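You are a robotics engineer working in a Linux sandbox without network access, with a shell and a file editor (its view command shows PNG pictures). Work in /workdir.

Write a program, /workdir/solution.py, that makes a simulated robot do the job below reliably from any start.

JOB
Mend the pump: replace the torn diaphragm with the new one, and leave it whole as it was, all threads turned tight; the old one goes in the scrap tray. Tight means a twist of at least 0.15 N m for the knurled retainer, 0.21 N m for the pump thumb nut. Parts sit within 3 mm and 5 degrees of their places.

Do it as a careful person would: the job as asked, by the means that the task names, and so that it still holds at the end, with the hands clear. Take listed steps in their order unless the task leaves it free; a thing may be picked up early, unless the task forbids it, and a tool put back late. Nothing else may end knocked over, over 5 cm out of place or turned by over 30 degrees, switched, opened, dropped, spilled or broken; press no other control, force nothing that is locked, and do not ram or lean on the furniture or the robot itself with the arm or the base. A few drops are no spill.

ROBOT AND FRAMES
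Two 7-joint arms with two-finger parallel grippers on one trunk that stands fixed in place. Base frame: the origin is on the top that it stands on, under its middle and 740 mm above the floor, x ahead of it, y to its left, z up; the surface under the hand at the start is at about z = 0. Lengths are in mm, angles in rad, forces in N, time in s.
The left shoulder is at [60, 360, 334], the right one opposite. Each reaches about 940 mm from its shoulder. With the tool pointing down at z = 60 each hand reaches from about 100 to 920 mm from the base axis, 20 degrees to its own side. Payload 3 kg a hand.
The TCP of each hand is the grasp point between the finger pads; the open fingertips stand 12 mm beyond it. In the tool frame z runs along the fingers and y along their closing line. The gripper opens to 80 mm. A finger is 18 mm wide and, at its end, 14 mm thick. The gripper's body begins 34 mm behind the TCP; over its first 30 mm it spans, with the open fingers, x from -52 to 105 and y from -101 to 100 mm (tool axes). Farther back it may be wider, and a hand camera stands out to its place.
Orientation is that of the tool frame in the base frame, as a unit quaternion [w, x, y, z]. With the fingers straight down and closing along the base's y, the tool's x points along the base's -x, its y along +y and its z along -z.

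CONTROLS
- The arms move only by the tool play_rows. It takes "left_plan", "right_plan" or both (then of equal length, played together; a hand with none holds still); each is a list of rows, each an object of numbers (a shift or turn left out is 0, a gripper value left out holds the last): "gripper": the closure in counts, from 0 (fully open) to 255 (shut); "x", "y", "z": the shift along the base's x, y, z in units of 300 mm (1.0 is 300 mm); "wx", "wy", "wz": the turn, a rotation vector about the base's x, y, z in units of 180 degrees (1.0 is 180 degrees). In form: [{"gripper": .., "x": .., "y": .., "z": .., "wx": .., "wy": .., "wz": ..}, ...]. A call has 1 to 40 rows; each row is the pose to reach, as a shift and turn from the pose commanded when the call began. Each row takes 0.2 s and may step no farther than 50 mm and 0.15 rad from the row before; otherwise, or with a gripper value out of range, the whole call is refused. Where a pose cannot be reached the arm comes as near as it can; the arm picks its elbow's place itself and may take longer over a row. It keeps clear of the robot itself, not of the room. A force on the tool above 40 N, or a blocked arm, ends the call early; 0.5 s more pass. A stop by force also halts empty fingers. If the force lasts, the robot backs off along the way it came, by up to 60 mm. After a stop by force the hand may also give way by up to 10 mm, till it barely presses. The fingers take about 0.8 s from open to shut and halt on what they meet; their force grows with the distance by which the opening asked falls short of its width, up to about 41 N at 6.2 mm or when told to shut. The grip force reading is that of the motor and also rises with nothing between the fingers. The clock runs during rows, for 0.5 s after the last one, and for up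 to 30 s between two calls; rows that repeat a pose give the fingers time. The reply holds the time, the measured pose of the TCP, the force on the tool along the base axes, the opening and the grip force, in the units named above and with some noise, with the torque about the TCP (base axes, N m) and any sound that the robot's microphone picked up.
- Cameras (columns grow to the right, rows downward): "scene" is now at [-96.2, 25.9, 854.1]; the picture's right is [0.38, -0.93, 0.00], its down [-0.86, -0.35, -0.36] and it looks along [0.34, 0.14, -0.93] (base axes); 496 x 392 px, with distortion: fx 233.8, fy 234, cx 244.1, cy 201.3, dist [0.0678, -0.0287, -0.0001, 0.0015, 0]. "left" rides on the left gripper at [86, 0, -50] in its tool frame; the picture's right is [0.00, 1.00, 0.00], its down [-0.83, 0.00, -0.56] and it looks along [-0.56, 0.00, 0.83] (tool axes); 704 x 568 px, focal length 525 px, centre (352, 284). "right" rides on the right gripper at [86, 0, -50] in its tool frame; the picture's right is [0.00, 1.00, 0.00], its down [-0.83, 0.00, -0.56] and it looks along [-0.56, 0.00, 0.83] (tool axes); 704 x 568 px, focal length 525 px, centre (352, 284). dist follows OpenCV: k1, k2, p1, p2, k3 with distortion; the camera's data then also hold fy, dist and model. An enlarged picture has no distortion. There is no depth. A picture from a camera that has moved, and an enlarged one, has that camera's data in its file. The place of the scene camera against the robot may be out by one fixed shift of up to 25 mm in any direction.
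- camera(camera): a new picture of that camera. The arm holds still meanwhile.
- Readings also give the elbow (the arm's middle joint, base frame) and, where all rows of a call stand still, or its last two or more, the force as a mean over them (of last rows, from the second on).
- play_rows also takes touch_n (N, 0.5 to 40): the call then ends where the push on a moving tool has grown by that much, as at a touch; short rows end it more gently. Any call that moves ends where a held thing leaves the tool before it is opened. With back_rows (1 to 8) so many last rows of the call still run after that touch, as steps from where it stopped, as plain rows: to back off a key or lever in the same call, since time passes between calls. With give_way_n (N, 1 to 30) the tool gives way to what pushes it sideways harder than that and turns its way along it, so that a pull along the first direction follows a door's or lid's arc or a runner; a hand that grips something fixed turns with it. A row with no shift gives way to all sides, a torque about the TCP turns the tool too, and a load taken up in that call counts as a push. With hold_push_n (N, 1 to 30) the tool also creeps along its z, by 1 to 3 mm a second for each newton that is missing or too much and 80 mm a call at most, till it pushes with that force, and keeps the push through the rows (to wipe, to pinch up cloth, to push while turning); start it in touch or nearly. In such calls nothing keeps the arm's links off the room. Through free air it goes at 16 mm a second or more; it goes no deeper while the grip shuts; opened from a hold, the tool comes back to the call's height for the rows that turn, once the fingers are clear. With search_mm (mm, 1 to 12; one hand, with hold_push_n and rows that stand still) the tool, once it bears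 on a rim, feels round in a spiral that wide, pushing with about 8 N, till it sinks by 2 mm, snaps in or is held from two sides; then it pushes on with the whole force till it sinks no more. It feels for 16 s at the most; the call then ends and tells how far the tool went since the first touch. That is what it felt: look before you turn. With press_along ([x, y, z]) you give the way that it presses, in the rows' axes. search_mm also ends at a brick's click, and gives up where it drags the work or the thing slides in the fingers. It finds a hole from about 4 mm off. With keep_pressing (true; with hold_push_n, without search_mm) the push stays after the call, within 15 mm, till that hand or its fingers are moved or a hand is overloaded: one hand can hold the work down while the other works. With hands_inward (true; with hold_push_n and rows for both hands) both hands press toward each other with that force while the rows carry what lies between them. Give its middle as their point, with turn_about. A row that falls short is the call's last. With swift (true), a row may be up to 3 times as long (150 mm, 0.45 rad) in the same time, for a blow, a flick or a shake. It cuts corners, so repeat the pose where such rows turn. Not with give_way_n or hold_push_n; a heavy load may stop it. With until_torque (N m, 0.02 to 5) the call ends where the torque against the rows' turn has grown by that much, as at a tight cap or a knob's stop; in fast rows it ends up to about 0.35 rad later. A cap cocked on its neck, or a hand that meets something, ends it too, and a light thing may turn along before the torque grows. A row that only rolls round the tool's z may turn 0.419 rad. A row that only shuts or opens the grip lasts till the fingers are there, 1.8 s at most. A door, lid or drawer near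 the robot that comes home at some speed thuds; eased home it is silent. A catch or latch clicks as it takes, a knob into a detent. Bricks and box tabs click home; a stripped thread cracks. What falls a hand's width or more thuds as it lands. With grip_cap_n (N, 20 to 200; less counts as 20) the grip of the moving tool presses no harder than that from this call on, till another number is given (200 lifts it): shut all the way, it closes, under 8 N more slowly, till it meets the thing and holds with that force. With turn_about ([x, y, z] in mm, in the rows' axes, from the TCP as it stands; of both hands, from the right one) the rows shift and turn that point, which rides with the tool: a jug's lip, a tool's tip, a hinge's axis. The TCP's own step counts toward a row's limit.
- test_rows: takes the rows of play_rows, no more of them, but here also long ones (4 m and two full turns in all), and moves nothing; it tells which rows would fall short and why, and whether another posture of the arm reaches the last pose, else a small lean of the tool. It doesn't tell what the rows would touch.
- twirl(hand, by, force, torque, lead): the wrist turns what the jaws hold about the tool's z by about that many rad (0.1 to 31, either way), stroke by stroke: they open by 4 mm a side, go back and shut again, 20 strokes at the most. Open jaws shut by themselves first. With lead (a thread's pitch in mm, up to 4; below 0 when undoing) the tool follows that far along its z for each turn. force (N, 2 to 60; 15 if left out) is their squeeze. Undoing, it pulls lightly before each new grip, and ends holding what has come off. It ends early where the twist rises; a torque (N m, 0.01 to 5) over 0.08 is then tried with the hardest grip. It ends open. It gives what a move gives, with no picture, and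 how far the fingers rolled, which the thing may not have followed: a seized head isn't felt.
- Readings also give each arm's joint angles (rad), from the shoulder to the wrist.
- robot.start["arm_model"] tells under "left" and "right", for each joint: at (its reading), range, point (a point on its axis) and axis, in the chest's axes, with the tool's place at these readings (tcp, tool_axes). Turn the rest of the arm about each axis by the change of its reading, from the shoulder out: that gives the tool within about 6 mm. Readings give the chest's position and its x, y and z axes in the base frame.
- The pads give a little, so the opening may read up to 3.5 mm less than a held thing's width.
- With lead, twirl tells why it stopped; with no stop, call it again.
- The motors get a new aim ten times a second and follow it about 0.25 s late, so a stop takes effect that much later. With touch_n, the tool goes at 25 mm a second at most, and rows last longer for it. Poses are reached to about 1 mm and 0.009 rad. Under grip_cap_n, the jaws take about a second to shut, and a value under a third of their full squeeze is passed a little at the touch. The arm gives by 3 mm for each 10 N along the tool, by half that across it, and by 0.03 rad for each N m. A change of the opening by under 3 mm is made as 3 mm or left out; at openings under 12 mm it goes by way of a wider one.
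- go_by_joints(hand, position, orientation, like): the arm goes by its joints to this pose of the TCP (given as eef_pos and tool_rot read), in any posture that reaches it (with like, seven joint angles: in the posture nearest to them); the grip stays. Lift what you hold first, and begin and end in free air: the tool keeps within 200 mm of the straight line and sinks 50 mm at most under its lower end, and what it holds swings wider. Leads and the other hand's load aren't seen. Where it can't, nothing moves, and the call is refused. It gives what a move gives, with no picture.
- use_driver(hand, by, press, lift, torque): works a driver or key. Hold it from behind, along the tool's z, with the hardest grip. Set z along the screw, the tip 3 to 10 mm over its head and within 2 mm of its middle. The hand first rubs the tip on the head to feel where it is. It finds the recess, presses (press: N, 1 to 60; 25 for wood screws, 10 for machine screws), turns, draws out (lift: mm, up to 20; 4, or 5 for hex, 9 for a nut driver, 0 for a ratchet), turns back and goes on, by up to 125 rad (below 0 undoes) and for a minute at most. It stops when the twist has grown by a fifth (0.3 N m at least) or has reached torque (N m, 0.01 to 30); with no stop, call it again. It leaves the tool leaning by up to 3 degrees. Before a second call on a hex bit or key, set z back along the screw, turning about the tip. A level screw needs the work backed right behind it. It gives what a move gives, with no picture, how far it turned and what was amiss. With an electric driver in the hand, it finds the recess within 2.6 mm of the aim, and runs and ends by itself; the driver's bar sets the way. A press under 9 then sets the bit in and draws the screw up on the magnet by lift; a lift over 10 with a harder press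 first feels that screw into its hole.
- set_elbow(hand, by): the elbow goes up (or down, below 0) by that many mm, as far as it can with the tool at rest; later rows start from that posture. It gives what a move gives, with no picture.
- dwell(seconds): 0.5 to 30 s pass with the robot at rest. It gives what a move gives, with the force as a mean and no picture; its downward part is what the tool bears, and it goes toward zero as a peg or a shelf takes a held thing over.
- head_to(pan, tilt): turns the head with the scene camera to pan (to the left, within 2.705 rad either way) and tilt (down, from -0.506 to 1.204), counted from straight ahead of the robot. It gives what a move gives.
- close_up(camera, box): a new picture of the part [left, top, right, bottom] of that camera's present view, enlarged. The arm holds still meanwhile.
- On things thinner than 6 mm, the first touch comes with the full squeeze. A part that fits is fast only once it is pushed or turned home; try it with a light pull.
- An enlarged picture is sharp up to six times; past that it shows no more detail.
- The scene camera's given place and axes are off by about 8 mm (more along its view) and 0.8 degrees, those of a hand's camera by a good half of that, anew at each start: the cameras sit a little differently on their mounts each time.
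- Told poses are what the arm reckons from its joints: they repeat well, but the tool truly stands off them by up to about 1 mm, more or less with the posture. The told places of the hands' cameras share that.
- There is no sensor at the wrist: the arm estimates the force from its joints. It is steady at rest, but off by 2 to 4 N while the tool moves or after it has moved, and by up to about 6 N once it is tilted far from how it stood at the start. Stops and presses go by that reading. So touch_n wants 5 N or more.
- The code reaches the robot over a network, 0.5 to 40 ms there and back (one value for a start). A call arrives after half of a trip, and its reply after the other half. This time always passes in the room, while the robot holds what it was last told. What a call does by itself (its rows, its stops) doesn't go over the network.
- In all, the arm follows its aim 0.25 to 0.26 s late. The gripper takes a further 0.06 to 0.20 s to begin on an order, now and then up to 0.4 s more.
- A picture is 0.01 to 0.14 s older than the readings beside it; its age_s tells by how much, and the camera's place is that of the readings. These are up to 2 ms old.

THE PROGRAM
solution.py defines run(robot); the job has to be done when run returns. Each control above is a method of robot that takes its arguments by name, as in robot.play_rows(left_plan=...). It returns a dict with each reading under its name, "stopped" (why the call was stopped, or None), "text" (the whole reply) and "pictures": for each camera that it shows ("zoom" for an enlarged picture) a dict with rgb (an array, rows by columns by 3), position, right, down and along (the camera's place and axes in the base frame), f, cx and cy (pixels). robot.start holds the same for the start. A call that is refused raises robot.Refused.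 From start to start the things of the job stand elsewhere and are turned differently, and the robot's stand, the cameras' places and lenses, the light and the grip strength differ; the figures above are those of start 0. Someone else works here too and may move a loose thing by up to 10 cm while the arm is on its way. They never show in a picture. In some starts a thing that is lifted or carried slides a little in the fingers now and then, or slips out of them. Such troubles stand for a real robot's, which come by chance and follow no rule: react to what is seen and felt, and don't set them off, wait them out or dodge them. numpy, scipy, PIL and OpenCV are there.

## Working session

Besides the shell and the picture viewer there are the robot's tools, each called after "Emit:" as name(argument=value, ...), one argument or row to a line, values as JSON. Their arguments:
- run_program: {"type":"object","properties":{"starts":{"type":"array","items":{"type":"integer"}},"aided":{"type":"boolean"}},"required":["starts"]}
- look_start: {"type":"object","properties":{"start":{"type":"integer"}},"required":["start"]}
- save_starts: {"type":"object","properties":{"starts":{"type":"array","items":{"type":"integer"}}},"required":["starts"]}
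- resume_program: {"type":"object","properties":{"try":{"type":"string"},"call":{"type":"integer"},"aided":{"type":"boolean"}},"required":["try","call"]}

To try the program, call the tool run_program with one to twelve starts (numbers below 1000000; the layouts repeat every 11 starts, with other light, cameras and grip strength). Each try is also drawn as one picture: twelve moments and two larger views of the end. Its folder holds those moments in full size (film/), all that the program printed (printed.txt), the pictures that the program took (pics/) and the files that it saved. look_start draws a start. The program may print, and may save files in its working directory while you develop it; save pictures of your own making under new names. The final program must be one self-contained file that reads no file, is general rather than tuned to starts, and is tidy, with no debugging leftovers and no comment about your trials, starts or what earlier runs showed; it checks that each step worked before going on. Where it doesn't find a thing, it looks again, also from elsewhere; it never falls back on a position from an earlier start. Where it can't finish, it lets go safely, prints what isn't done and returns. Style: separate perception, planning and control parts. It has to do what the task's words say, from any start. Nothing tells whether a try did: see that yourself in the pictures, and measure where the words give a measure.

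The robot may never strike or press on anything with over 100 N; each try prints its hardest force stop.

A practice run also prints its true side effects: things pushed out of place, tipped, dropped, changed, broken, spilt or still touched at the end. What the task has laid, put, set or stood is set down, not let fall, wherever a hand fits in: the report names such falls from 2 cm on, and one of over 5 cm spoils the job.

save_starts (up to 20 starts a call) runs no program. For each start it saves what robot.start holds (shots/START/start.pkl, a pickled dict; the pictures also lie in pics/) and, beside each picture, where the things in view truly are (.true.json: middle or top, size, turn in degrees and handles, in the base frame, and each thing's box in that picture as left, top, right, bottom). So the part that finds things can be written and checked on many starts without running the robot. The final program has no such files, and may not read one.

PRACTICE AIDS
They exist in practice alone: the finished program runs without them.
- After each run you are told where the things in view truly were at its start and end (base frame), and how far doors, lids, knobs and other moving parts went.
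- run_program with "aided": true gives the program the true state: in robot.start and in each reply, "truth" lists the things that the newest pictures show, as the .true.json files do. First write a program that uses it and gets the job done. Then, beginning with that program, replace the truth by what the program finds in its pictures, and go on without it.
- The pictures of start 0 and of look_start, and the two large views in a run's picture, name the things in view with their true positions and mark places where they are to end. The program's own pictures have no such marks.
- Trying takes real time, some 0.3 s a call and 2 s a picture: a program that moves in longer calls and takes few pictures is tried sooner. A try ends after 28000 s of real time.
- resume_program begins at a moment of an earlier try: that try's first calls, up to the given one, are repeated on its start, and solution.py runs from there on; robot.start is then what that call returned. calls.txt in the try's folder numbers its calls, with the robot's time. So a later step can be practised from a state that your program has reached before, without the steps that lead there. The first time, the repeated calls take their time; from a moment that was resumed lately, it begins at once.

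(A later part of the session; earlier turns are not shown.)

```bash
cd /workdir; cat src/e_control.py
```

```text
# --------------------------------------------------------------------------------------------
# Control
# --------------------------------------------------------------------------------------------

class Arm:
    """An arm with its hand and camera.

    `pose` is the hand's pose as measured, `aim` as commanded; `hold` is the pose of the `held`
    part in the hand's frame.
    """
    TOOL = frame(rotation=(np.pi, 0, 0))
    SQUEEZE = 8.0
    MIDDLE_ROLL = -0.785
    PLAIN = np.array([0.6, -0.1, 0, 2.0, 0, 1.24, MIDDLE_ROLL])
    STRETCHED = np.array([-0.9, -0.25, 0, 2.77, 0, 0.62, 0])
    FOLDED = np.array([-1.45, 0.2, 0.7, 2.63, 2.72, -0.38, 0.5])

    def __init__(self, robot, side):
        self.robot, self.side, self.base = robot, side, BASES[side]
        self.model, self.chest = robot.start["arm_model"][side], robot.start["chest position"]
        self.eye = Eye()
        self.held = self.hold = None
        self.sign = 1 if side == "right" else -1
        self.folding, self.opening_asked = 0.0, 80.0
        self._read(robot.start)
        self.aim = self.pose

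    def _read(self, reply):
        tool = Rotation.from_quat(np.roll(reply[f"{self.side}_tool_rot"], -1))
        self.pose = frame(reply[f"{self.side}_eef_pos"], tool.as_rotvec()) @ self.TOOL
        self.opening = reply[f"{self.side}_opening"]
        self.twist = reply[f"{self.side}_torque"][2]
        _, _, self.swivel, _, self.wring, _, self.roll = reply[f"{self.side}_joint angles"]

    def _order(self, control, **arguments):
        """Call a control that moves the arm; gives why it ended early, or None."""
        try:
            reply = control(**arguments)
        except self.robot.Refused as refusal:
            raise Unreachable(f"the robot refused: {refusal}") from refusal
        self._read(reply)
        return reply["stopped"] or ("out of reach" if "out of reach" in reply["text"] else None)

    def _rows(self, steps):
        rows, row, turn = [], {}, np.zeros(3)
        for step in steps:
            if np.isscalar(step):
                self.opening_asked = step
                row = dict(row, gripper=float(np.clip(255 * (1 - step / 80), 0, 255)))
            else:
                shift, turn = step[:3, 3] - self.aim[:3, 3], turn_between(self.aim, step, near=turn)
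                row = dict(zip(("x", "y", "z", "wx", "wy", "wz"),
                               np.r_[shift / 300, turn / np.pi].tolist()))
            rows.append(row)
        return {f"{self.side}_plan": rows}

    def _check_hold(self):
        if self.held and self.opening < self.opening_asked + self.SQUEEZE / 2:
            part, self.held = self.held, None
            part.pose, part.dropped = level(place_of(self.pose), 0, yaw_of(self.pose @ self.hold)), True
            raise Trouble(f"the {part.name} slipped out of the fingers")

    def look(self):
        picture = self.robot.camera(camera=self.side)["pictures"][self.side]
        return View(picture, self.eye, self.pose, self.opening)

    def play(self, steps, **options):
        """Play steps, each a pose or an opening; tells whether a stop asked for ended them."""
        end = ([self.aim] + [step for step in steps if not np.isscalar(step)])[-1]
        stop = self._order(self.robot.play_rows, **self._rows(steps), **options)
        if stop:
            end = at_height(end, self.pose[2, 3]) if "row's line" in stop else self.pose
        self.aim = end
        self._check_hold()
        if stop and "asked" not in stop:
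            raise Trouble(f"the {self.side} arm did not get there: {stop}")
        return bool(stop)

    def path_through(self, poses, step=45.0, turn_step=0.14):
        """Small steps from the aim on through some poses, turning the way that the wrist can."""
        path, start, spare = [], self.aim, self.sign * (self.roll - self.MIDDLE_ROLL)
        for end in poses:
            spare += wrapped(bearing(place_of(end) - self.base) - bearing(place_of(start) - self.base))
            turn = wrapped(yaw_of(end) - yaw_of(start), spare)
            spare -= turn
            shift, lean = end[:3, 3] - start[:3, 3], lean_of(start)
            tip = lean_of(end) - lean
            stride = step if end[2, 3] > TRAVEL - 1 else min(step, 20.0)
            count = int(np.ceil(max(np.linalg.norm(shift) / stride, 1e-6,
                                    (abs(turn) + np.linalg.norm(tip)) / turn_step)))
            path += [turned(frame(start[:3, 3] + k * shift, lean + k * tip), yaw_of(start) + k * turn)
                     for k in np.arange(1, count + 1) / count]
            start = end
        return path

    def reaches(self, poses):
        rows = self._rows(self.path_through(poses, 120.0, 0.6))
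        try:
            return "every row is in reach" in self.robot.test_rows(**rows)["text"]
        except self.robot.Refused:
            return False

    def move(self, poses, step=45.0):
        path = self.path_through(poses, step) + [poses[-1]]
        for first in range(0, len(path), 21):
            self.play(path[first:first + 21])

    def rise(self, height):
        """Go up to a height, and away from the base if the arm has no room to go straight."""
        goal = at_height(self.aim, height)
        if not self.held and not self.reaches([raised(self.aim, 15)]):
            goal = shifted(goal, (*(60 * heading(bearing(place_of(goal) - self.base))), 0))
        self.move([goal], 15.0)

    def settle(self):
        """In free air, take a share of what is between aim and pose for an error of the aim."""
        error = inverse(self.aim) @ self.pose
        self.aim = self.aim @ frame(0.25 * error[:3, 3], turn_between(np.eye(4), error) * (0.25, 0.25, 0.6))

    def _yields(self, by):
        """Push down or pull up lightly; tells whether the hand went along."""
        start = self.pose[2, 3]
        self.play([at_height(self.aim, start + by)])
        return (self.pose[2, 3] - start) / by > 0.5

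    def pulls_free(self):
        return self._yields(3.0)

    def lower(self, goal, touch=7.0):
        """Go down gently, as far as to a pose at the most; tells whether something bears the hand."""
        while self.aim[2, 3] > goal[2, 3] + 0.01:
            if self.play(self.path_through([goal], 2.0)[:40], touch_n=touch) and not self._yields(-2.0):
                return True
        return self.pose[2, 3] - self.aim[2, 3] > 1.5

    def rub(self, radius):
        """Circle and twist a little, so that a part that bears on a pin's tip finds its way on."""
        centre = self.aim
        self.play([shifted(centre, (x, y, 0)) for x, y in circle(radius, corners=8)[np.r_[0:8, 0]]]
                  + [turned(centre, turn) for turn in (0.015, 0.015, -0.015, -0.015, 0)])

    def descend(self, grip, gently=30.0, spare=1.5):
        """Bring the open fingers round a thing, feeling the last part of the way.

        They may end `spare` mm short.
        """
        self.move([hovering(grip, gently)])
        if self.lower(grip, touch=9.0):
            if self.pose[2, 3] > grip[2, 3] + spare:
                raise Trouble("the fingers met something on their way down")
            self.play([at_height(self.aim, self.pose[2, 3] + 0.5)])

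    def expect_width(self, least, most=None):
        if not least - 2.5 < self.opening < (most or least) + 2.5:
            raise Trouble(f"the fingers shut to {self.opening:.0f} mm, not {least:.0f} mm")

    def grasp(self, least, most=None):
        self.play([least - self.SQUEEZE])
        self.expect_width(least, most)

    def is_square_to(self, part):
        return abs(self.pose[:3, 1] @ part.pose[:3, 2]) < 0.1

    def take(self, part):
        """Note that the fingers hold a part; they have drawn it to the middle between them."""
        hold = inverse(self.pose) @ part.pose
        if self.is_square_to(part):
            lean = pitch_of(hold) if tilt_of(hold) > 0.04 else 0.0
            backward = part.period > 0 and hold[0, 0] < 0
            hold = turned(frame(hold[:3, 3] * (1, 0, 1), (0, lean, 0)), np.pi * backward)
        self.held, self.hold = part, hold

    def release(self, opening):
        self.held = None
        self.play([at_height(self.aim, self.pose[2, 3]), opening])

    def raise_elbow(self, by):
        self._order(self.robot.set_elbow, hand=self.side, by=by)

    def pose_at(self, joints):
        """The hand's pose at some joint angles."""
        model, pose = self.model, frame(self.chest)
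        for point, axis, angle in zip(model["point"], model["axis"], joints - model["at"]):
            pose = pose @ frame(point, np.multiply(axis, angle)) @ frame(np.negative(point))
        axes = Rotation.from_matrix(np.transpose(model["tool_axes"]))
        return pose @ frame(model["tcp"], axes.as_rotvec()) @ self.TOOL

    def take_posture(self, joints):
        tool = self.pose_at(joints) @ self.TOOL
        turn = np.roll(Rotation.from_matrix(tool[:3, :3]).as_quat(), 1)
        stop = self._order(self.robot.go_by_joints, hand=self.side, like=joints.tolist(),
                           position=tool[:3, 3].tolist(), orientation=turn.tolist())
        self.aim = self.pose
        self._check_hold()
        if stop:
            raise Trouble(f"the {self.side} arm did not change its posture: {stop}")

    def straighten(self):
        """Bring back an elbow that has wandered to one side."""
        if not self.held and 0.35 < abs(self.swivel) < 1.5:
            self.raise_elbow(150)

    def unwind(self):
        """Get out of a contorted posture, high over the table."""
        if abs(self.swivel) > 1.6 or abs(self.wring) > 1.9:
            joints = self.PLAIN * (self.sign, 1, 1, 1, 1, 1, 1)
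            plain = self.pose_at(joints)
            up = at_height(self.aim, plain[2, 3])
            way = next(filter(self.reaches, ([up, plain], [up], [at_height(up, OVERHEAD - 20)])), None)
            if way:
                self.move(way)
                with suppress(Unreachable):
                    self.take_posture(joints)

    def fold(self, shares):
        """Go by shares of the way to a posture with the wrist turned over, for things close by."""
        for self.folding in shares:
            self.take_posture(self.STRETCHED + self.folding * (self.FOLDED - self.STRETCHED))


class Spanner:
    """Turns a part on its thread, stroke by stroke, with the hand of an arm."""

    def __init__(self, arm, part, seat):
        self.arm, self.part, self.thread, self.seat = arm, part, part.thread, seat

    def _grip(self, turn):
        """The hand's pose on the part as it now stands, turned from where doing up begins."""
        rise = self.thread.pitch * np.clip(self.thread.length - self.thread.turns, 0, self.thread.length)
        height = max(self.part.lowest, self.seat[2, 3] + rise + self.part.grip)
        return at_height(turned(self.seat, turn), height)

    def _roll(self, start, by, lead=True, step=0.38):
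        count = int(np.ceil(abs(by) / step + 1e-6))
        rise = lead * self.thread.pitch / (2 * np.pi)
        return [raised(turned(start, turn), rise * turn) for turn in by * np.arange(1, count + 1) / count]

    def _reach_round(self, grip):
        """Steps that let go of the part and bring the open fingers to another grip."""
        arm = self.arm
        turn = wrapped(yaw_of(grip) - yaw_of(arm.aim))
        start = turned(grip, -turn)
        return ([at_height(arm.aim, arm.pose[2, 3]), self.part.width + 10, start]
                + self._roll(start, turn, lead=False) + [grip])

    def _follow(self, stroke):
        """Correct the seat by how the arm has given way in a stroke; the pump may creep."""
        x, y, _ = carry(inverse(self.arm.aim), self.arm.pose[:3, 3])
        error = self.arm.aim[:3, :2] @ ((x - y * np.sin(stroke)) / (1 - np.cos(stroke)), y)
        self.seat = shifted(self.seat, 0.4 * error)

    def _stroke(self, start, by, step=0.38, **limit):
        """Take a new grip and turn the part; gives how far the hand turned."""
        arm, grip = self.arm, self._grip(start)
        steps = self._reach_round(grip) + [self.part.width - arm.SQUEEZE]
        if limit:
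            arm.play(steps)
            steps = []
        if not arm.play(steps + self._roll(grip, by, step=step), **limit) and abs(by) > 1:
            self._follow(by)
        arm.expect_width(self.part.width)
        self.thread.turns = float(np.clip(self.thread.turns - by / (2 * np.pi), 0, self.thread.length))
        return angle_between(grip, arm.pose)

    def undo(self):
        """Unscrew the part; the hand ends holding it, just off the thread."""
        thread = self.thread
        for _ in range(int((thread.turns + 4) * 2 * np.pi / thread.sweep)):
            self._stroke(-thread.sweep, thread.sweep)
            if thread.turns < 1.2 and self.arm.pulls_free():
                thread.turns = 0.0
                return
        raise Trouble(f"the {self.part.name} does not come off")

    def start(self, entry):
        """Set the held part on the tip of its thread and turn it; tells whether it has taken."""
        arm, thread = self.arm, self.thread
        arm.move([raised(entry, 12)])
        if not arm.lower(raised(entry, -7)):
            raise Trouble(f"the {self.part.name} did not meet its thread")
        arm.rub(1.3)
        arm.lower(raised(entry, -7))
        arm.play(self._roll(arm.aim, -thread.sweep))
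        if arm.pulls_free():
            arm.move([raised(arm.aim, 9)])
            return False
        thread.turns = thread.sweep / (2 * np.pi)
        return True

    def do_up(self):
        """Screw the part down till three strokes running stop at once, on more than the twist asked.

        The wrist springs back from such a stop, so a last stroke runs on till the fingers slip.
        """
        thread, start, stops = self.thread, 0.75 - self.thread.sweep / 2, 0
        while thread.turns < thread.length - 1:
            self._stroke(0, -thread.sweep)
        for margin in np.linspace(0.14, 0.02, 25):
            turn = self._stroke(start, -1.5, until_torque=thread.torque + margin)
            stops = stops + 1 if turn < 0.5 else 0
            if stops == 3:
                self._stroke(start, -0.8, step=0.15)
                return self.arm.release(self.part.width + 10)
        raise Trouble(f"the {self.part.name} does not get tight")


def slip_on(arm, entry):
    """Lower the held part over the tips of its pins; tells whether it went."""
    arm.move([raised(entry, 12)])
    if arm.lower(raised(entry, -4)):
        arm.rub(1.0)
        if arm.lower(raised(entry, -4)):
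            arm.move([raised(entry, 14)])
            return False
    return True


def wheel_pump(arm, pump, moves):
    """Lift the pump's end by the motor, which the fingers hold, and move it like a barrow."""
    path = wheeling_path(pump.pose, moves)
    hands = [raised(pose @ Pump.MOTOR_GRIP, 12) for pose in path]
    try:
        arm.move(hands[:1], 4.0)
        arm.move(hands[1:])
        arm.expect_width(Pump.MOTOR_WIDTH)
    finally:
        arm.move([at_height(arm.aim, Pump.MOTOR_GRIP[2, 3])], 4.0)
        arm.release(80)
        pump.pose = at_height(arm.aim @ inverse(Pump.MOTOR_GRIP), 0)
```

```bash
cd /workdir; cat dev/wrap.py; cat dev/w.sh; cat dev/off.py; cat dev/build.py
```

```text
# ---- development wrapper ----
import pickle as _pk, zlib as _z, base64 as _b, time as _time, traceback as _tb, builtins as _bi
_LOG=open('log.txt','w'); _T=[0.0]; _N=[0]; _TRUTH={}
def _log(*a): _LOG.write('%7.1f '%_T[0]+' '.join(map(str,a))+'\n'); _LOG.flush()
def print(*a): _log('PRINT',*a)
def _ps(p): return 'None' if p is None else '[%.1f %.1f %.1f] y%.1f t%.1f'%(*p[:3,3],np.degrees(yaw_of(p)),np.degrees(tilt_of(p)))
class _Robot:
    def __init__(s,r): s.r=r; s.start=r.start; s.Refused=r.Refused
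    def __getattr__(s,name):
        f=getattr(s.r,name)
        def g(**k):
            _N[0]+=1
            try: r=f(**k)
            except s.Refused as e: _log('   REFUSED',name,str(e)[:300]); raise
            _T[0]=r.get('t',_T[0])
            if _T[0]>_TMAX: raise Exception('sim time limit')
            if r.get('truth'):
                for n in {t['name'] for t in r['truth']}: _TRUTH[n]=[t for t in r['truth'] if t['name']==n]
            h=k.get('hand') or k.get('camera') or ('left' if 'left_plan' in k else 'right')
            if name=='camera': _log('   #%d camera'%_N[0],h)
            elif name=='test_rows':
                if 'every row' not in r['text']: _log('   #%d test'%_N[0],r['text'][:170].replace('\n',' '))
            else:
                q=r[h+'_tool_rot']; P=frame(r[h+'_eef_pos'],Rotation.from_quat(np.roll(q,-1)).as_rotvec())@Arm.TOOL
                extra=[l[:160] for l in r['text'].split('\n') if not l.startswith(('left_','right_','chest','t:','head pan','stopped','stops so far')) and 'joints allow' not in l]
                _log('   #%d'%_N[0],name[:4],h[0],len(k.get(h+'_plan',[])),''.join(o[0] for o in k if o in('touch_n','until_torque')),_ps(P),'F',r[h+'_ft_force'],'Tz',r[h+'_torque'][2],'w',r[h+'_opening'],
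                     (r['stopped'] or '')[:90],extra or '',r[h+'_joint angles'] if len(k.get(h+'_plan',[0]*99))>9 and not k.get('touch_n') and _JQ else '')
            return r
        return g
_JQ=True; _TMAX=2100
_NAMES={'pump':'pump body','thumb nut':'pump thumb nut','retainer':'knurled retainer','scrap tray':'pump scrap'}
def _truth(thing):
    ts=_TRUTH.get(_NAMES.get(thing.name,thing.name),[]); out=[]
    for t in ts:
        c=np.array((t.get('centre') or t.get('top'))[:2],float); y=np.radians(t['yaw'])
        if thing.name=='pump': c-=45*heading(y)
        if thing.name=='pump head': c+=10*heading(y+np.pi/2)
        out.append((distance(c,place_of(thing.pose)),'TRUTH [%.1f %.1f %s] y%.0f t%s'%(*c,t.get('foot_top_z',[0])[0],t['yaw'],t.get('tilt'))))
    return min(out)[1] if out else ''
def _wrap(cls,name,after=None):
    f=getattr(cls,name)
    def g(s,*a,**k):
        if not after: _log(name,*[x.name for x in a if hasattr(x,'name')])
        r=f(s,*a,**k)
        if after: after(s,a,r)
        return r
    setattr(cls,name,g)
for _n in('survey','wheel','recover','review_pump','locate','take_off','pick_up','shove','pick_up_close','park','scrap','fit','push_home','inspect','retighten','finish'): _wrap(Job,_n)
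for _n in('find','expect','measure'): _wrap(Job,_n,lambda s,a,r,n=_n:_log(' '+n,a[1].name,_ps(a[1].pose),_truth(a[1]),np.round(a[0].eye.mount[:3,3],1) if n!='expect' else ''))
_wrap(Job,'see_hold',lambda s,a,r:_log(' hold',_ps(a[0].hold),'->',_ps(a[0].pose@a[0].hold),_truth(a[0].held)))
_wrap(Arm,'take',lambda s,a,r:_log(' took',_ps(s.hold)))
for _n in('undo','start','do_up'): _wrap(Spanner,_n,lambda s,a,r,n=_n:_log(' '+n,r,'turns %.2f'%s.thread.turns))
_seek_near=seek_near
def seek_near(view,thing,guess,radius=12.0):
    s=_seek_near(view,thing,guess,radius); _log('   seek_near',thing.name,'None' if not s else _ps(s.pose)+' sup %.2f n %d'%(s.support,sum(m.expected for m in s.matches))); return s
_seek_fallen=seek_fallen
def seek_fallen(views,part,place,things):
    s=_seek_fallen(views,part,place,things); _log(' FALLEN',part.name,len(views),np.round(place),_ps(s.pose),'mid',np.round(carry(s.pose,(0,0,part.shape.top/2)),1),'sup %.2f'%s.support,'tint %.2f'%np.mean([v.coloured(part.colour,carry(s.pose,part.shape.core)) for v in views]),[(t.get('centre'),t.get('yaw'),t.get('tilt')) for t in _TRUTH.get(_NAMES.get(part.name,part.name),[])]); return s
_hints=hints
def hints(view,thing,guess,radius,allowed=None):
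    h=_hints(view,thing,guess,radius,allowed)
    if allowed: _log(' HINT',_ps(h[0].pose),'%.2f'%h[0].support)
    return h
class _Pickler(_pk.Pickler):
    def persistent_id(s,o):
        if isinstance(o,_Robot): return 'robot'
        if isinstance(o,type) and globals().get(o.__name__) is o: return o.__name__
def _save(job,i):
    import io; f=io.BytesIO(); m=job.floor.map; job.floor.map=np.clip(m,-120,120).round().astype(np.int8); _Pickler(f).dump(job); job.floor.map=m
    open('ck%02d_%d.bin'%(i,_N[0]),'wb').write(_z.compress(f.getvalue()))
def _load(robot,blob):
    import io
    class U(_pk.Unpickler):
        def persistent_load(s,p): return robot if p=='robot' else globals()[p]
    job=U(io.BytesIO(_z.decompress(_b.b64decode(blob)))).load(); job.floor.map=job.floor.map.astype(np.float32); return job
def run(robot):
    robot=_Robot(robot)
    if _RESUME: job=_load(robot,_RESUME[2]); _N[0]=_RESUME[1]
    else: job=Job(robot)
    steps=job.steps()
    try:
        for i,(name,step) in enumerate(steps):
            if _RESUME and i<_RESUME[0] or i in _SKIP: continue
            if i>=_UNTIL: break
            _log('STEP',i,name,'cpu %.0f'%_time.process_time())
            if i: _save(job,i)
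            step()
        else: print('The pump is mended.')
        _EXTRA(job)
    except Lost as e: print('Giving up at',i,name,e)
    except Exception: print(_tb.format_exc()); return
    if _UNTIL>50: job.finish()
    _log('END cpu %.0f'%_time.process_time())
def _EXTRA(job): pass
w () 
{ 
    awk -v a=$2 -v b=$3 '$1>=a&&$1<=b' runs/$1/log.txt | grep -v "seek_near\|camera" | sed -e 's/stopped in row \([0-9]*\) ([a-z]* hand): /STOP\1 /' -e 's/the force on the tool changed by as much as was asked[^[]*/touch /' -e 's/  */ /g' -e 's/ play / /' -e 's/, / /g' -e 's/Tz [-0-9.]* //' | cut -c1-${4:-190} | awk '{k=$0; sub(/^ *[0-9.]+ #[0-9]+ /,"",k); if (substr(k,1,40)!=p) print; p=substr(k,1,40)}' | head -${5:-14}
}
import pickle, glob, sys, json, time, os
for f in ('a_geom','b_parts','c_percept','d_plan'):
    if os.path.exists('/workdir/src/%s.py'%f): exec(open('/workdir/src/%s.py'%f).read())
np.set_printoptions(suppress=True,precision=2,linewidth=200)
CAM=np.eye(4); CAM[:3,:3]=np.c_[[0,-1,0],[-0.8277,0,0.5611],[-0.5611,0,-0.8277]]; CAM[:3,3]=[86,0,50]
def load(f,eye,opening=80):
    p,r=pickle.load(open(f,'rb')) if f.endswith('.pkl') else (dict(json.load(open(f[:-4]+'.json')),rgb=cv2.imread(f)[:,:,::-1]),{})
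    told=np.eye(4); told[:3,:3]=np.c_[p['right'],p['down'],p['along']]; told[:3,3]=p['position']
    h=told@inverse(CAM); h=frame(h[:3,3],turn_between(np.eye(4),h))
    v=View(p,eye,h,opening); v.truth={t['name']:t for t in r.get('truth',[])}; return v
def tp(t): return level(t['centre'],t['foot_top_z'][0],np.radians(t['yaw']))
def draw(v,shape,pose,m=None,scale=1,crop=None):
    im=np.ascontiguousarray(v.rgb[:,:,::-1]).astype(np.uint8); im[v.open==0]//=2
    im=cv2.resize(im,None,fx=scale,fy=scale,interpolation=cv2.INTER_CUBIC)
    px=v.project(carry(pose,shape.points[v.visible(shape,pose,shape.points)]))
    for p in px: cv2.circle(im,tuple(((p+.5)*scale*16-8).astype(int).tolist()),18,(0,0,255),-1,cv2.LINE_AA,4)
    for p in v.project(carry(pose,shape.edges(carry(inverse(pose),v.camera[:3,3]))[0])): cv2.circle(im,tuple(((p+.5)*scale*16-8).astype(int).tolist()),18,(0,0,255),-1,cv2.LINE_AA,4)
    if m is not None and len(m.points):
        ok=np.abs(m.errors(pose))<max(1,.25*v.pixels_per_mm(carry(pose,(0,0,shape.top))))
        for p in v.project(carry(pose,m.points[ok])): cv2.circle(im,tuple(((p+.5)*scale*16-8).astype(int).tolist()),20,(0,255,0),-1,cv2.LINE_AA,4)
    return np.ascontiguousarray(im[::-1,::-1])
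def sheet(ims,cols,out='/tmp/a.png',sc=1):
    ims=[cv2.resize(i,None,fx=sc,fy=sc,interpolation=cv2.INTER_AREA) for i in ims]
    h=max(i.shape[0] for i in ims); w=max(i.shape[1] for i in ims); W=np.zeros((h*((len(ims)+cols-1)//cols),w*cols,3),np.uint8)
    for k,i in enumerate(ims): W[k//cols*h:k//cols*h+i.shape[0],k%cols*w:k%cols*w+i.shape[1]]=i
    cv2.imwrite(out,W)
def ps(p): return 'None' if p is None else '%s yaw %.2f rp %s'%(p[:3,3],np.degrees(yaw_of(p)),np.degrees(p[2,:2]))
def ss(s): return 'None' if s is None else ps(s.pose)+' sup %.2f n %d'%(s.support,sum(m.expected for m in s.matches))
def kit():
    nuts=[make_nut(44),make_nut(-44)]; plates=make_plates(); ret=make_retainer(); torn=make_diaphragm('torn',BROWN,nuts[0]); new=make_diaphragm('new',GREY,nuts[0])
    return nuts,plates,ret,torn,new,Pump(nuts+plates+[ret,torn]),make_tray()
def pics(run):
    return sorted(glob.glob('/workdir/runs/%s/pics/*_right.png'%run)+glob.glob('/workdir/runs/%s/pics/*_left.png'%run),key=lambda f:int(os.path.basename(f).split('_')[0]))
def pic(run,call):
    import re
    calls=[int(re.search(r'#(\d+)',l).group(1)) for l in open('/workdir/runs/%s/log.txt'%run) if re.search(r'#\d+ camera',l)]
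    fs=[f for f in pics(run) if not os.path.basename(f).startswith('000')]
    return fs[len(fs)-len(calls)+calls.index(call)]
def ck(run,step):
    import io,zlib
    for f in ('e_control','f_job'): exec(open('/workdir/src/%s.py'%f).read(),globals())
    class U(pickle.Unpickler):
        def persistent_load(s,p): return None if p=='robot' else globals()[p]
    job=U(io.BytesIO(zlib.decompress(open(glob.glob('/workdir/runs/%s/ck%02d_*'%(run,step))[0],'rb').read()))).load(); job.floor.map=job.floor.map.astype(np.float32)
    job.covers[5].walls=make_plates()[3].walls; job.sighted=[]; return job
# build.py final | dev [until=N] [resume=runs/X/ckNN_C.bin] [extra=file] [skip=1,2]
import sys,glob,base64,re
src=''.join(open(f).read() for f in sorted(glob.glob('/workdir/src/*.py')))
if sys.argv[1]=='dev':
    o=dict(a.split('=') for a in sys.argv[2:]); res=None
    if 'resume' in o:
        i,c=re.search(r'ck(\d+)_(\d+)',o['resume']).groups(); res=(int(i),int(c),base64.b64encode(open(o['resume'],'rb').read()).decode()); print('resume step',i,'call',c)
    src+=open('/workdir/dev/wrap.py').read()+'_UNTIL=%s\n_SKIP=[%s]\n_RESUME=%r\n'%(o.get('until',99),o.get('skip',''),res)
    if 'extra' in o: src+=open(o['extra']).read()
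open('/workdir/solution.py','w').write(src); compile(src,'s','exec'); print(len(src),'bytes')
```

```bash
cd /workdir; python3 dev/build.py final; . dev/w.sh; grep -n "PRINT\|STEP\|FALLEN\|DROP" runs/035_start93/log.txt | cut -c1-220 | tail -50
```

```text
100974 bytes
360:  504.7 STEP 2 take off the thumb nut cpu 60
406:  609.3 STEP 3 take off the pump head cpu 62
429:  633.7 STEP 4 take off the head gasket cpu 64
453:  659.0 STEP 5 take off the valve plate cpu 65
476:  683.6 STEP 6 take off the chamber plate cpu 65
499:  707.1 STEP 7 take off the retainer cpu 66
556:  840.6 STEP 8 scrap the torn diaphragm cpu 68
584:  865.1 STEP 9 fetch the new diaphragm cpu 68
627:  904.7 DROP new diaphragm [227. 551.  83.]
629:  906.2 PRINT Trouble: the new diaphragm slipped out of the fingers.
660:  934.0  FALLEN new diaphragm 3 [230. 527.] [184.5 528.6 19.2] y49.5 t0.0 mid [184.5 528.6  21.2] sup 0.22 tint 1.00 [([169.0, 520.0, 10.0], -33.0, 0)]
661:  934.0 PRINT Trouble: the new diaphragm is not as expected.
689:  963.5  FALLEN new diaphragm 3 [168. 520.] [167.9 519.1 8.0] y49.5 t0.0 mid [167.9 519.1  10. ] sup 0.58 tint 1.00 [([169.0, 520.0, 10.0], -33.0, 0)]
721: 1016.0 STEP 10 fit the new diaphragm cpu 75
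750: 1045.5 STEP 11 fit the retainer cpu 76
818: 1198.3 STEP 12 fit the chamber plate cpu 77
849: 1229.8 STEP 13 fit the valve plate cpu 77
880: 1259.6 STEP 14 fit the head gasket cpu 78
893: 1273.5 DROP head gasket [253.  56. 185.]
895: 1276.5 PRINT Trouble: the head gasket slipped out of the fingers.
926: 1302.7  FALLEN head gasket 3 [171.  65.] [172.3 64.7 3.1] y-74.4 t8.6 mid [172.   64.6   5.1] sup 0.85 tint 0.93 [([172.0, 66.0, 6.0], -74.0, 171)]
935: 1323.8 PRINT Trouble: the fingers met something on their way down.
972: 1361.7  FALLEN head gasket 3 [170.  65.] [172.4 64.8 3.3] y-74.4 t8.5 mid [172.2  64.7   5.3] sup 0.87 tint 0.93 [([172.0, 66.0, 6.0], -74.0, 171)]
982: 1384.2 PRINT Trouble: the fingers met something on their way down.
1015: 1418.4  FALLEN head gasket 3 [172.  65.] [172.4 64.7 3.7] y-74.4 t8.8 mid [172.1  64.6   5.6] sup 0.86 tint 0.93 [([172.0, 66.0, 6.0], -74.0, 171)]
1024: 1439.6 PRINT Trouble: the fingers met something on their way down.
1059: 1475.9  FALLEN head gasket 3 [170.  73.] [171.6 72.5 3.9] y-76.1 t9.2 mid [171.3  72.4   5.9] sup 0.83 tint 0.93 [([171.0, 73.0, 6.0], -76.0, 171)]
1069: 1495.6 PRINT Trouble: the fingers met something on their way down.
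1105: 1532.8  FALLEN head gasket 3 [170.  84.] [170.3 83.7 3.7] y-77.1 t10.8 mid [169.9  83.6   5.7] sup 0.83 tint 0.94 [([170.0, 85.0, 7.0], -77.0, 171)]
1119: 1553.8 PRINT Trouble: the fingers met something on their way down.
1163: 1591.1  FALLEN head gasket 3 [168.  96.] [169.3 94.3 4.0] y-78.7 t9.3 mid [169.   94.3   6. ] sup 0.87 tint 0.90 [([169.0, 95.0, 7.0], -79.0, 170)]
1173: 1614.0 PRINT Trouble: the fingers met something on their way down.
1221: 1655.3  FALLEN head gasket 3 [167. 106.] [167.8 105.5 4.1] y-79.0 t9.6 mid [167.4 105.4   6.1] sup 0.86 tint 0.88 [([167.0, 106.0, 7.0], -79.0, 170)]
1231: 1683.4 PRINT Trouble: the fingers met something on their way down.
1275: 1722.2  FALLEN head gasket 3 [166. 118.] [166.6 117.5 4.5] y-80.3 t9.7 mid [166.3 117.5   6.4] sup 0.86 tint 0.85 [([166.0, 118.0, 7.0], -80.0, 170)]
1290: 1748.3 PRINT Trouble: the fingers met something on their way down.
1342: 1786.4  FALLEN head gasket 3 [165. 132.] [166.3 130.1 4.5] y-82.9 t10.5 mid [166.  130.1   6.5] sup 0.85 tint 0.88 [([166.0, 131.0, 7.0], -83.0, 170)]
1380: 1818.4 PRINT Trouble: the fingers met something on their way down.
1428: 1855.6  FALLEN head gasket 3 [164. 130.] [166.5 130.1 4.4] y-83.0 t10.4 mid [166.2 130.    6.4] sup 0.86 tint 0.88 [([166.0, 131.0, 7.0], -83.0, 170)]
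1443: 1881.5 PRINT Trouble: the fingers met something on their way down.
1490: 1915.1  FALLEN head gasket 3 [167. 140.] [167.3 139.2 3.7] y-87.2 t4.8 mid [167.2 139.3   5.7] sup 0.85 tint 0.89 [([167.0, 140.0, 7.0], -87.0, 175)]
1499: 1940.4 PRINT Trouble: the fingers met something on their way down.
1546: 1974.5  FALLEN head gasket 3 [167. 151.] [167.2 149.3 3.4] y-91.5 t4.4 mid [167.1 149.4   5.4] sup 0.85 tint 0.91 [([167.0, 150.0, 7.0], -92.0, 175)]
1600: 2001.8 PRINT Trouble: the fingers met something on their way down.
1647: 2035.2  FALLEN head gasket 3 [165. 165.] [165.9 164.3 0.0] y-95.0 t0.0 mid [165.9 164.3   2. ] sup 0.84 tint 0.93 [([166.0, 165.0, 2.0], -95.0, 180)]
1662: 2062.5 DROP head gasket [258.  64. 167.]
1664: 2063.9 PRINT Trouble: the head gasket slipped out of the fingers.
1691: 2078.1 PRINT Trouble: the head gasket has shifted in the fingers.
1745: 2125.2 STEP 15 fit the pump head cpu 209
1765: 2151.0 PRINT Traceback (most recent call last):
```

```bash
cd /workdir; cat dev/x_drop3.py; cat src/b_parts.py | sed -n 100,278p
```

```text
# ---- drop injection (development only) ----
_DROP=[None]; _RNG=[None]; _WATCH=[None,None]; _P=0.75; _MAXDROPS=2; _COUNT={}
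_take0=Arm.take
def _take(s,part):
    _take0(s,part)
    if _RNG[0] is None: _RNG[0]=np.random.default_rng(int(abs(s.robot.start['pictures']['scene']['position'][0])*1000))
    g=_RNG[0]; _DROP[0]=None
    p=0.3 if part.dropped else 0.4 if part.name=='torn diaphragm' else 0.3 if s.side=='left' else 0.15
    if g.random()<p and _COUNT.get(id(part),0)<2 and not _INTURN[0]:
        _DROP[0]=int(g.integers(12,30) if part.name=='torn diaphragm' else g.integers(1,7) if g.random()<0.3 else g.integers(1,26 if s.side=='right' else 60))
def _WANT(s,part): return True
Arm.take=_take
_order0=Arm._order
def _order(s,control,**k):
    rows=k.get(s.side+'_plan')
    if control.__name__=='g' and _DROP[0] is not None and rows and s.held:
        if k.get('touch_n'): _DROP[0]=None
        elif _DROP[0]<len(rows):
            n=_DROP[0]; _DROP[0]=None; rows=(rows+[rows[-1]]*3)[:n+4]; rows=[dict(r) for r in rows]
            for r in rows[n:]: r['gripper']=255*(1-(s.held.width+5)/80)
            _COUNT[id(s.held)]=_COUNT.get(id(s.held),0)+1; _WATCH[:]=[s.held,None]
            r=rows[min(n+1,len(rows)-1)]; _log('DROP',s.held.name,np.round(s.aim[:3,3]+300*np.array([r['x'],r['y'],r['z']])))
            _order0(s,control,**{s.side+'_plan':rows}); s.opening=s.held.width-8
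            return 'the held thing left the tool'
        else: _DROP[0]-=len(rows)
    return _order0(s,control,**k)
Arm._order=_order
_look0=Arm.look
def _look(s):
    v=_look0(s); p=_WATCH[0]
    if p is not None:
        t=str([(t.get('centre'),t.get('yaw'),t.get('tilt'),t.get('foot_top_z')) for t in _TRUTH.get(_NAMES.get(p.name,p.name),[])])
        if t!=_WATCH[1]: _WATCH[1]=t; _log('WATCH',p.name,t)
    return v
Arm.look=_look

_TMAX=2150; _FLIP=[0]; _INTURN=[False]
_iud=is_upside_down
def is_upside_down(view,plate,pose):
    r=_iud(view,plate,pose)
    if plate.badge is not None:
        _log('BADGE',plate.name,r,_truth(plate))
        if not r and not _FLIP[0] and _RNG[0].random()<0.4: _FLIP[0]=1; _log('FORCED FLIP'); return True
    return r
_to=Job.turn_over
def _turn_over(s,arm,plate):
    _log('turn_over',plate.name); _INTURN[0]=True; _DROP[0]=None; _WATCH[:]=[plate,None]
    try: _to(s,arm,plate)
    finally: _INTURN[0]=False
Job.turn_over=_turn_over
# Colours as ranges of log(red / green) and log(green / blue), counted from those of the table.
TABLE = ((-0.10, -0.16), (0.10, 0.16))
GREY = ((-0.40, -0.55), (-0.09, -0.12))
BEIGE = ((-0.30, -0.32), (-0.07, 0.00))
BROWN = ((-0.17, -0.30), (0.20, 0.15))
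BLUE = ((-3.0, -3.0), (-0.20, -0.46))
GREEN = ((-3.0, -0.20), (-0.40, 3.0))
RED = ((0.25, -3.0), (3.0, 0.10))

STUD_X, STUD_TOP, SCREW_TOP = 44.0, 142.0, 90.0
TRAY_FLOOR, BOARD_TOP, SPARE_HEIGHT = 4.0, 8.0, 20.0
FINGERTIP = 12.0


@dataclass(eq=False)
class Thing:
    """`period` is the turn after which it looks the same: 0 if it is round.

    A hollow thing has `walls`, which a hand has to keep clear of instead of its shape.
    """
    name: str
    shape: Shape
    colour: tuple
    period: float
    pose: np.ndarray = None
    walls: Shape = None

    def gaps(self, points):
        return (self.walls or self.shape).gaps(carry(inverse(self.pose), points))

    def holds(self, point):
        return self.shape.gaps(carry(inverse(self.pose), point)) < 0

    def shows(self, points, eye):
        """Which points can be seen past this thing."""
        own = inverse(self.pose)
        return (self.walls or self.shape).shown(carry(own, points), carry(own, eye))


@dataclass
class Thread:
    """Of its `length` in turns, the part is screwed on by `turns`.

    `sweep` is the turn that the hand has room for, `torque` what counts as tight (N m).
    """
    pitch: float
    length: float
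    turns: float
    sweep: float
    torque: float


@dataclass(eq=False)
class Part(Thing):
    """A part of the pump.

    `seat` is its pose on the pump, turned as the hand has to hold it; `pin` is the height of
    the stud or screw that it goes over; `grip` is the TCP's height over its underside, and
    `lowest` the least height of the TCP at which the hand clears the pump.  A part may be laid
    on another one, its `stand`: that saves room, and the fingers get well round a thin part.
    It is `astray` if it lies where no hand of the robot has laid it, and `dropped` once it has
    slipped out of the fingers.  A plate's `badge` is a patch, beside the fingers, of a mark that
    only its upper face bears.
    """
    width: float = 0.0
    grip: float = 0.0
    seat: np.ndarray = None
    pin: float = STUD_TOP
    lowest: float = 99.0
    reversible: bool = True
    thread: Thread = None
    stand: Thing = None
    astray: bool = False
    dropped: bool = False
    badge: np.ndarray = None

    @property
    def middle(self):
        return self.middle_at(self.pose)

    def middle_at(self, pose):
        return carry(pose, (0, 0, self.shape.top / 2))


def plate(width, height, marks=()):
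    holes = [circle(4.5, x) for x in (-STUD_X, STUD_X)]
    return Shape([Solid(rounded(112, width, 12), 0, height)],
                 [(outline, height) for outline in holes + list(marks)])


def ring(radius, bore, height):
    return Shape([Solid(circle(radius), 0, height)], [(circle(bore), z) for z in (0, height)])


def walls_round(gap, length, width, height):
    """The solids of a block with a square gap through its middle."""
    x, y, inner = length / 2, width / 2, gap / 2
    sides = [box(-x, x, -y, -inner), box(-x, x, inner, y), box(-x, -inner, -y, y), box(inner, x, -y, y)]
    return [Solid(side, 0, height) for side in sides]


def make_nut(x):
    shape = Shape([Solid(circle(14.2), 6, 17), Solid(circle(8), 0, 6)], [(circle(4.2), z) for z in (0, 17)])
    return Part("thumb nut", shape, GREY, 0, width=28, grip=15, reversible=False,
                seat=level((x, 0), 131, 1.5), thread=Thread(1.25, 6.4, 6.4, 3.0, 0.21))


def make_plates():
    """The plates from the top one down."""
    block = plate(50, 20)
    barbs = [(box(x - 3.3, x + 3.3, -45, -31), 10) for x in (-17.5, 17.5)]
    block = Shape(block.solids + [Solid(box(-23, 23, -45, -25), 5, 9.5, False)], block.marks + barbs)
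    gasket = plate(56, 4, [circle(12, x) for x in (-17, 17)])
    valve = plate(48, 9, [circle(8, x) for x in (-17, 17)])
    chamber = plate(56, 16, [circle(19)])
    plates = [Part("pump head", block, BLUE, 2 * np.pi, width=50, grip=14, seat=level((0, 0), 111),
                   badge=patch(14, 27, -20, -16, 20)),
              Part("head gasket", gasket, GREEN, np.pi, width=55, grip=5, seat=level((0, 0), 107)),
              Part("valve plate", valve, BEIGE, np.pi, width=48, grip=13.3, seat=level((0, 0), 98),
                   badge=patch(18, 32, -3, 3, 9)),
              Part("chamber plate", chamber, GREY, np.pi, width=56, grip=17, seat=level((0, 0), 82),
                   walls=Shape(walls_round(36, 110, 56, 16)))]
    for stand, part in zip(plates, plates[1:]):
        part.stand = stand
    return plates


def make_retainer():
    return Part("retainer", ring(13.15, 3.2, 13), GREY, 0, width=26, grip=15,
                seat=level((0, 0), 82, 0.75), pin=SCREW_TOP, thread=Thread(0.8, 6.6, 6.6, 1.5, 0.15))


def make_diaphragm(name, colour, stand):
    return Part(name, ring(26, 3.6, 4), colour, 0, width=50.5, grip=7,
                seat=level((0, 0), 78, 0.62), pin=SCREW_TOP, lowest=85, stand=stand)


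def make_tray():
    walls = Shape([Solid(box(-65, 65, -65, 65), 0, TRAY_FLOOR)] + walls_round(122, 130, 130, 35))
    return Thing("scrap tray", Shape([Solid(rounded(130, 130, 10), 0, 35)]), RED, np.pi / 2, walls=walls)


class Pump(Thing):
    """The pump's body with the parts that are on it; x points from the stack to the motor."""
    BASE = box(-65, 155, -55, 55)
    SOLE = Shape([Solid(BASE, 0, 6)]).points[:160:2]
    TAIL = np.array([-61.0, 0.0, 0.0])
    MOTOR_GRIP, MOTOR_WIDTH = level((125, 0), 38), 54.6
    NOOKS = lifted([(0, 0), (100, 45), (100, -45), (95, 0), (10, 50), (10, -50), (-75, 0)], 0)
    BODY = Shape([Solid(BASE, 0, 6),
                  Solid(box(-58, 58, -32, 32), 6, 66, False),
                  Solid(circle(22), 66, 78),
                  Solid(circle(2.5, corners=12), 78, SCREW_TOP, False)]
                 + [Solid(box(58, 146, -y, y), 38 - z, 38 + z, False) for y, z in ((27, 15), (22, 22), (15, 27))]
                 + [Solid(circle(4, x, corners=12), 66, STUD_TOP - 1, False)
                    for x in (-STUD_X, STUD_X)],
                 [(circle(3.15, x), STUD_TOP) for x in (-STUD_X, STUD_X)])

    def __init__(self, parts):
        super().__init__("pump", self.BODY, GREY, 2 * np.pi)
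        self.assemble(parts)

    def seat_of(self, part):
        return self.pose @ part.seat

    def without(self, part):
        return [other for other in self.parts if other is not part]

    def assemble(self, parts):
        self.parts = list(parts)
        plates = sorted((p for p in self.parts if p.period), key=lambda p: -p.seat[2, 3])
        rings = [part for part in self.parts if not part.period]
        self.colour = plates[0].colour if plates else (BLUE[0], GREY[1])
        members = [(part.shape, part.seat[:3, 3], part is plates[0]) for part in plates]
        members.append((self.BODY, np.zeros(3), True))
        members += [(part.shape, part.seat[:3, 3], True) for part in rings]
        self.shape = Shape.joined(members)
```

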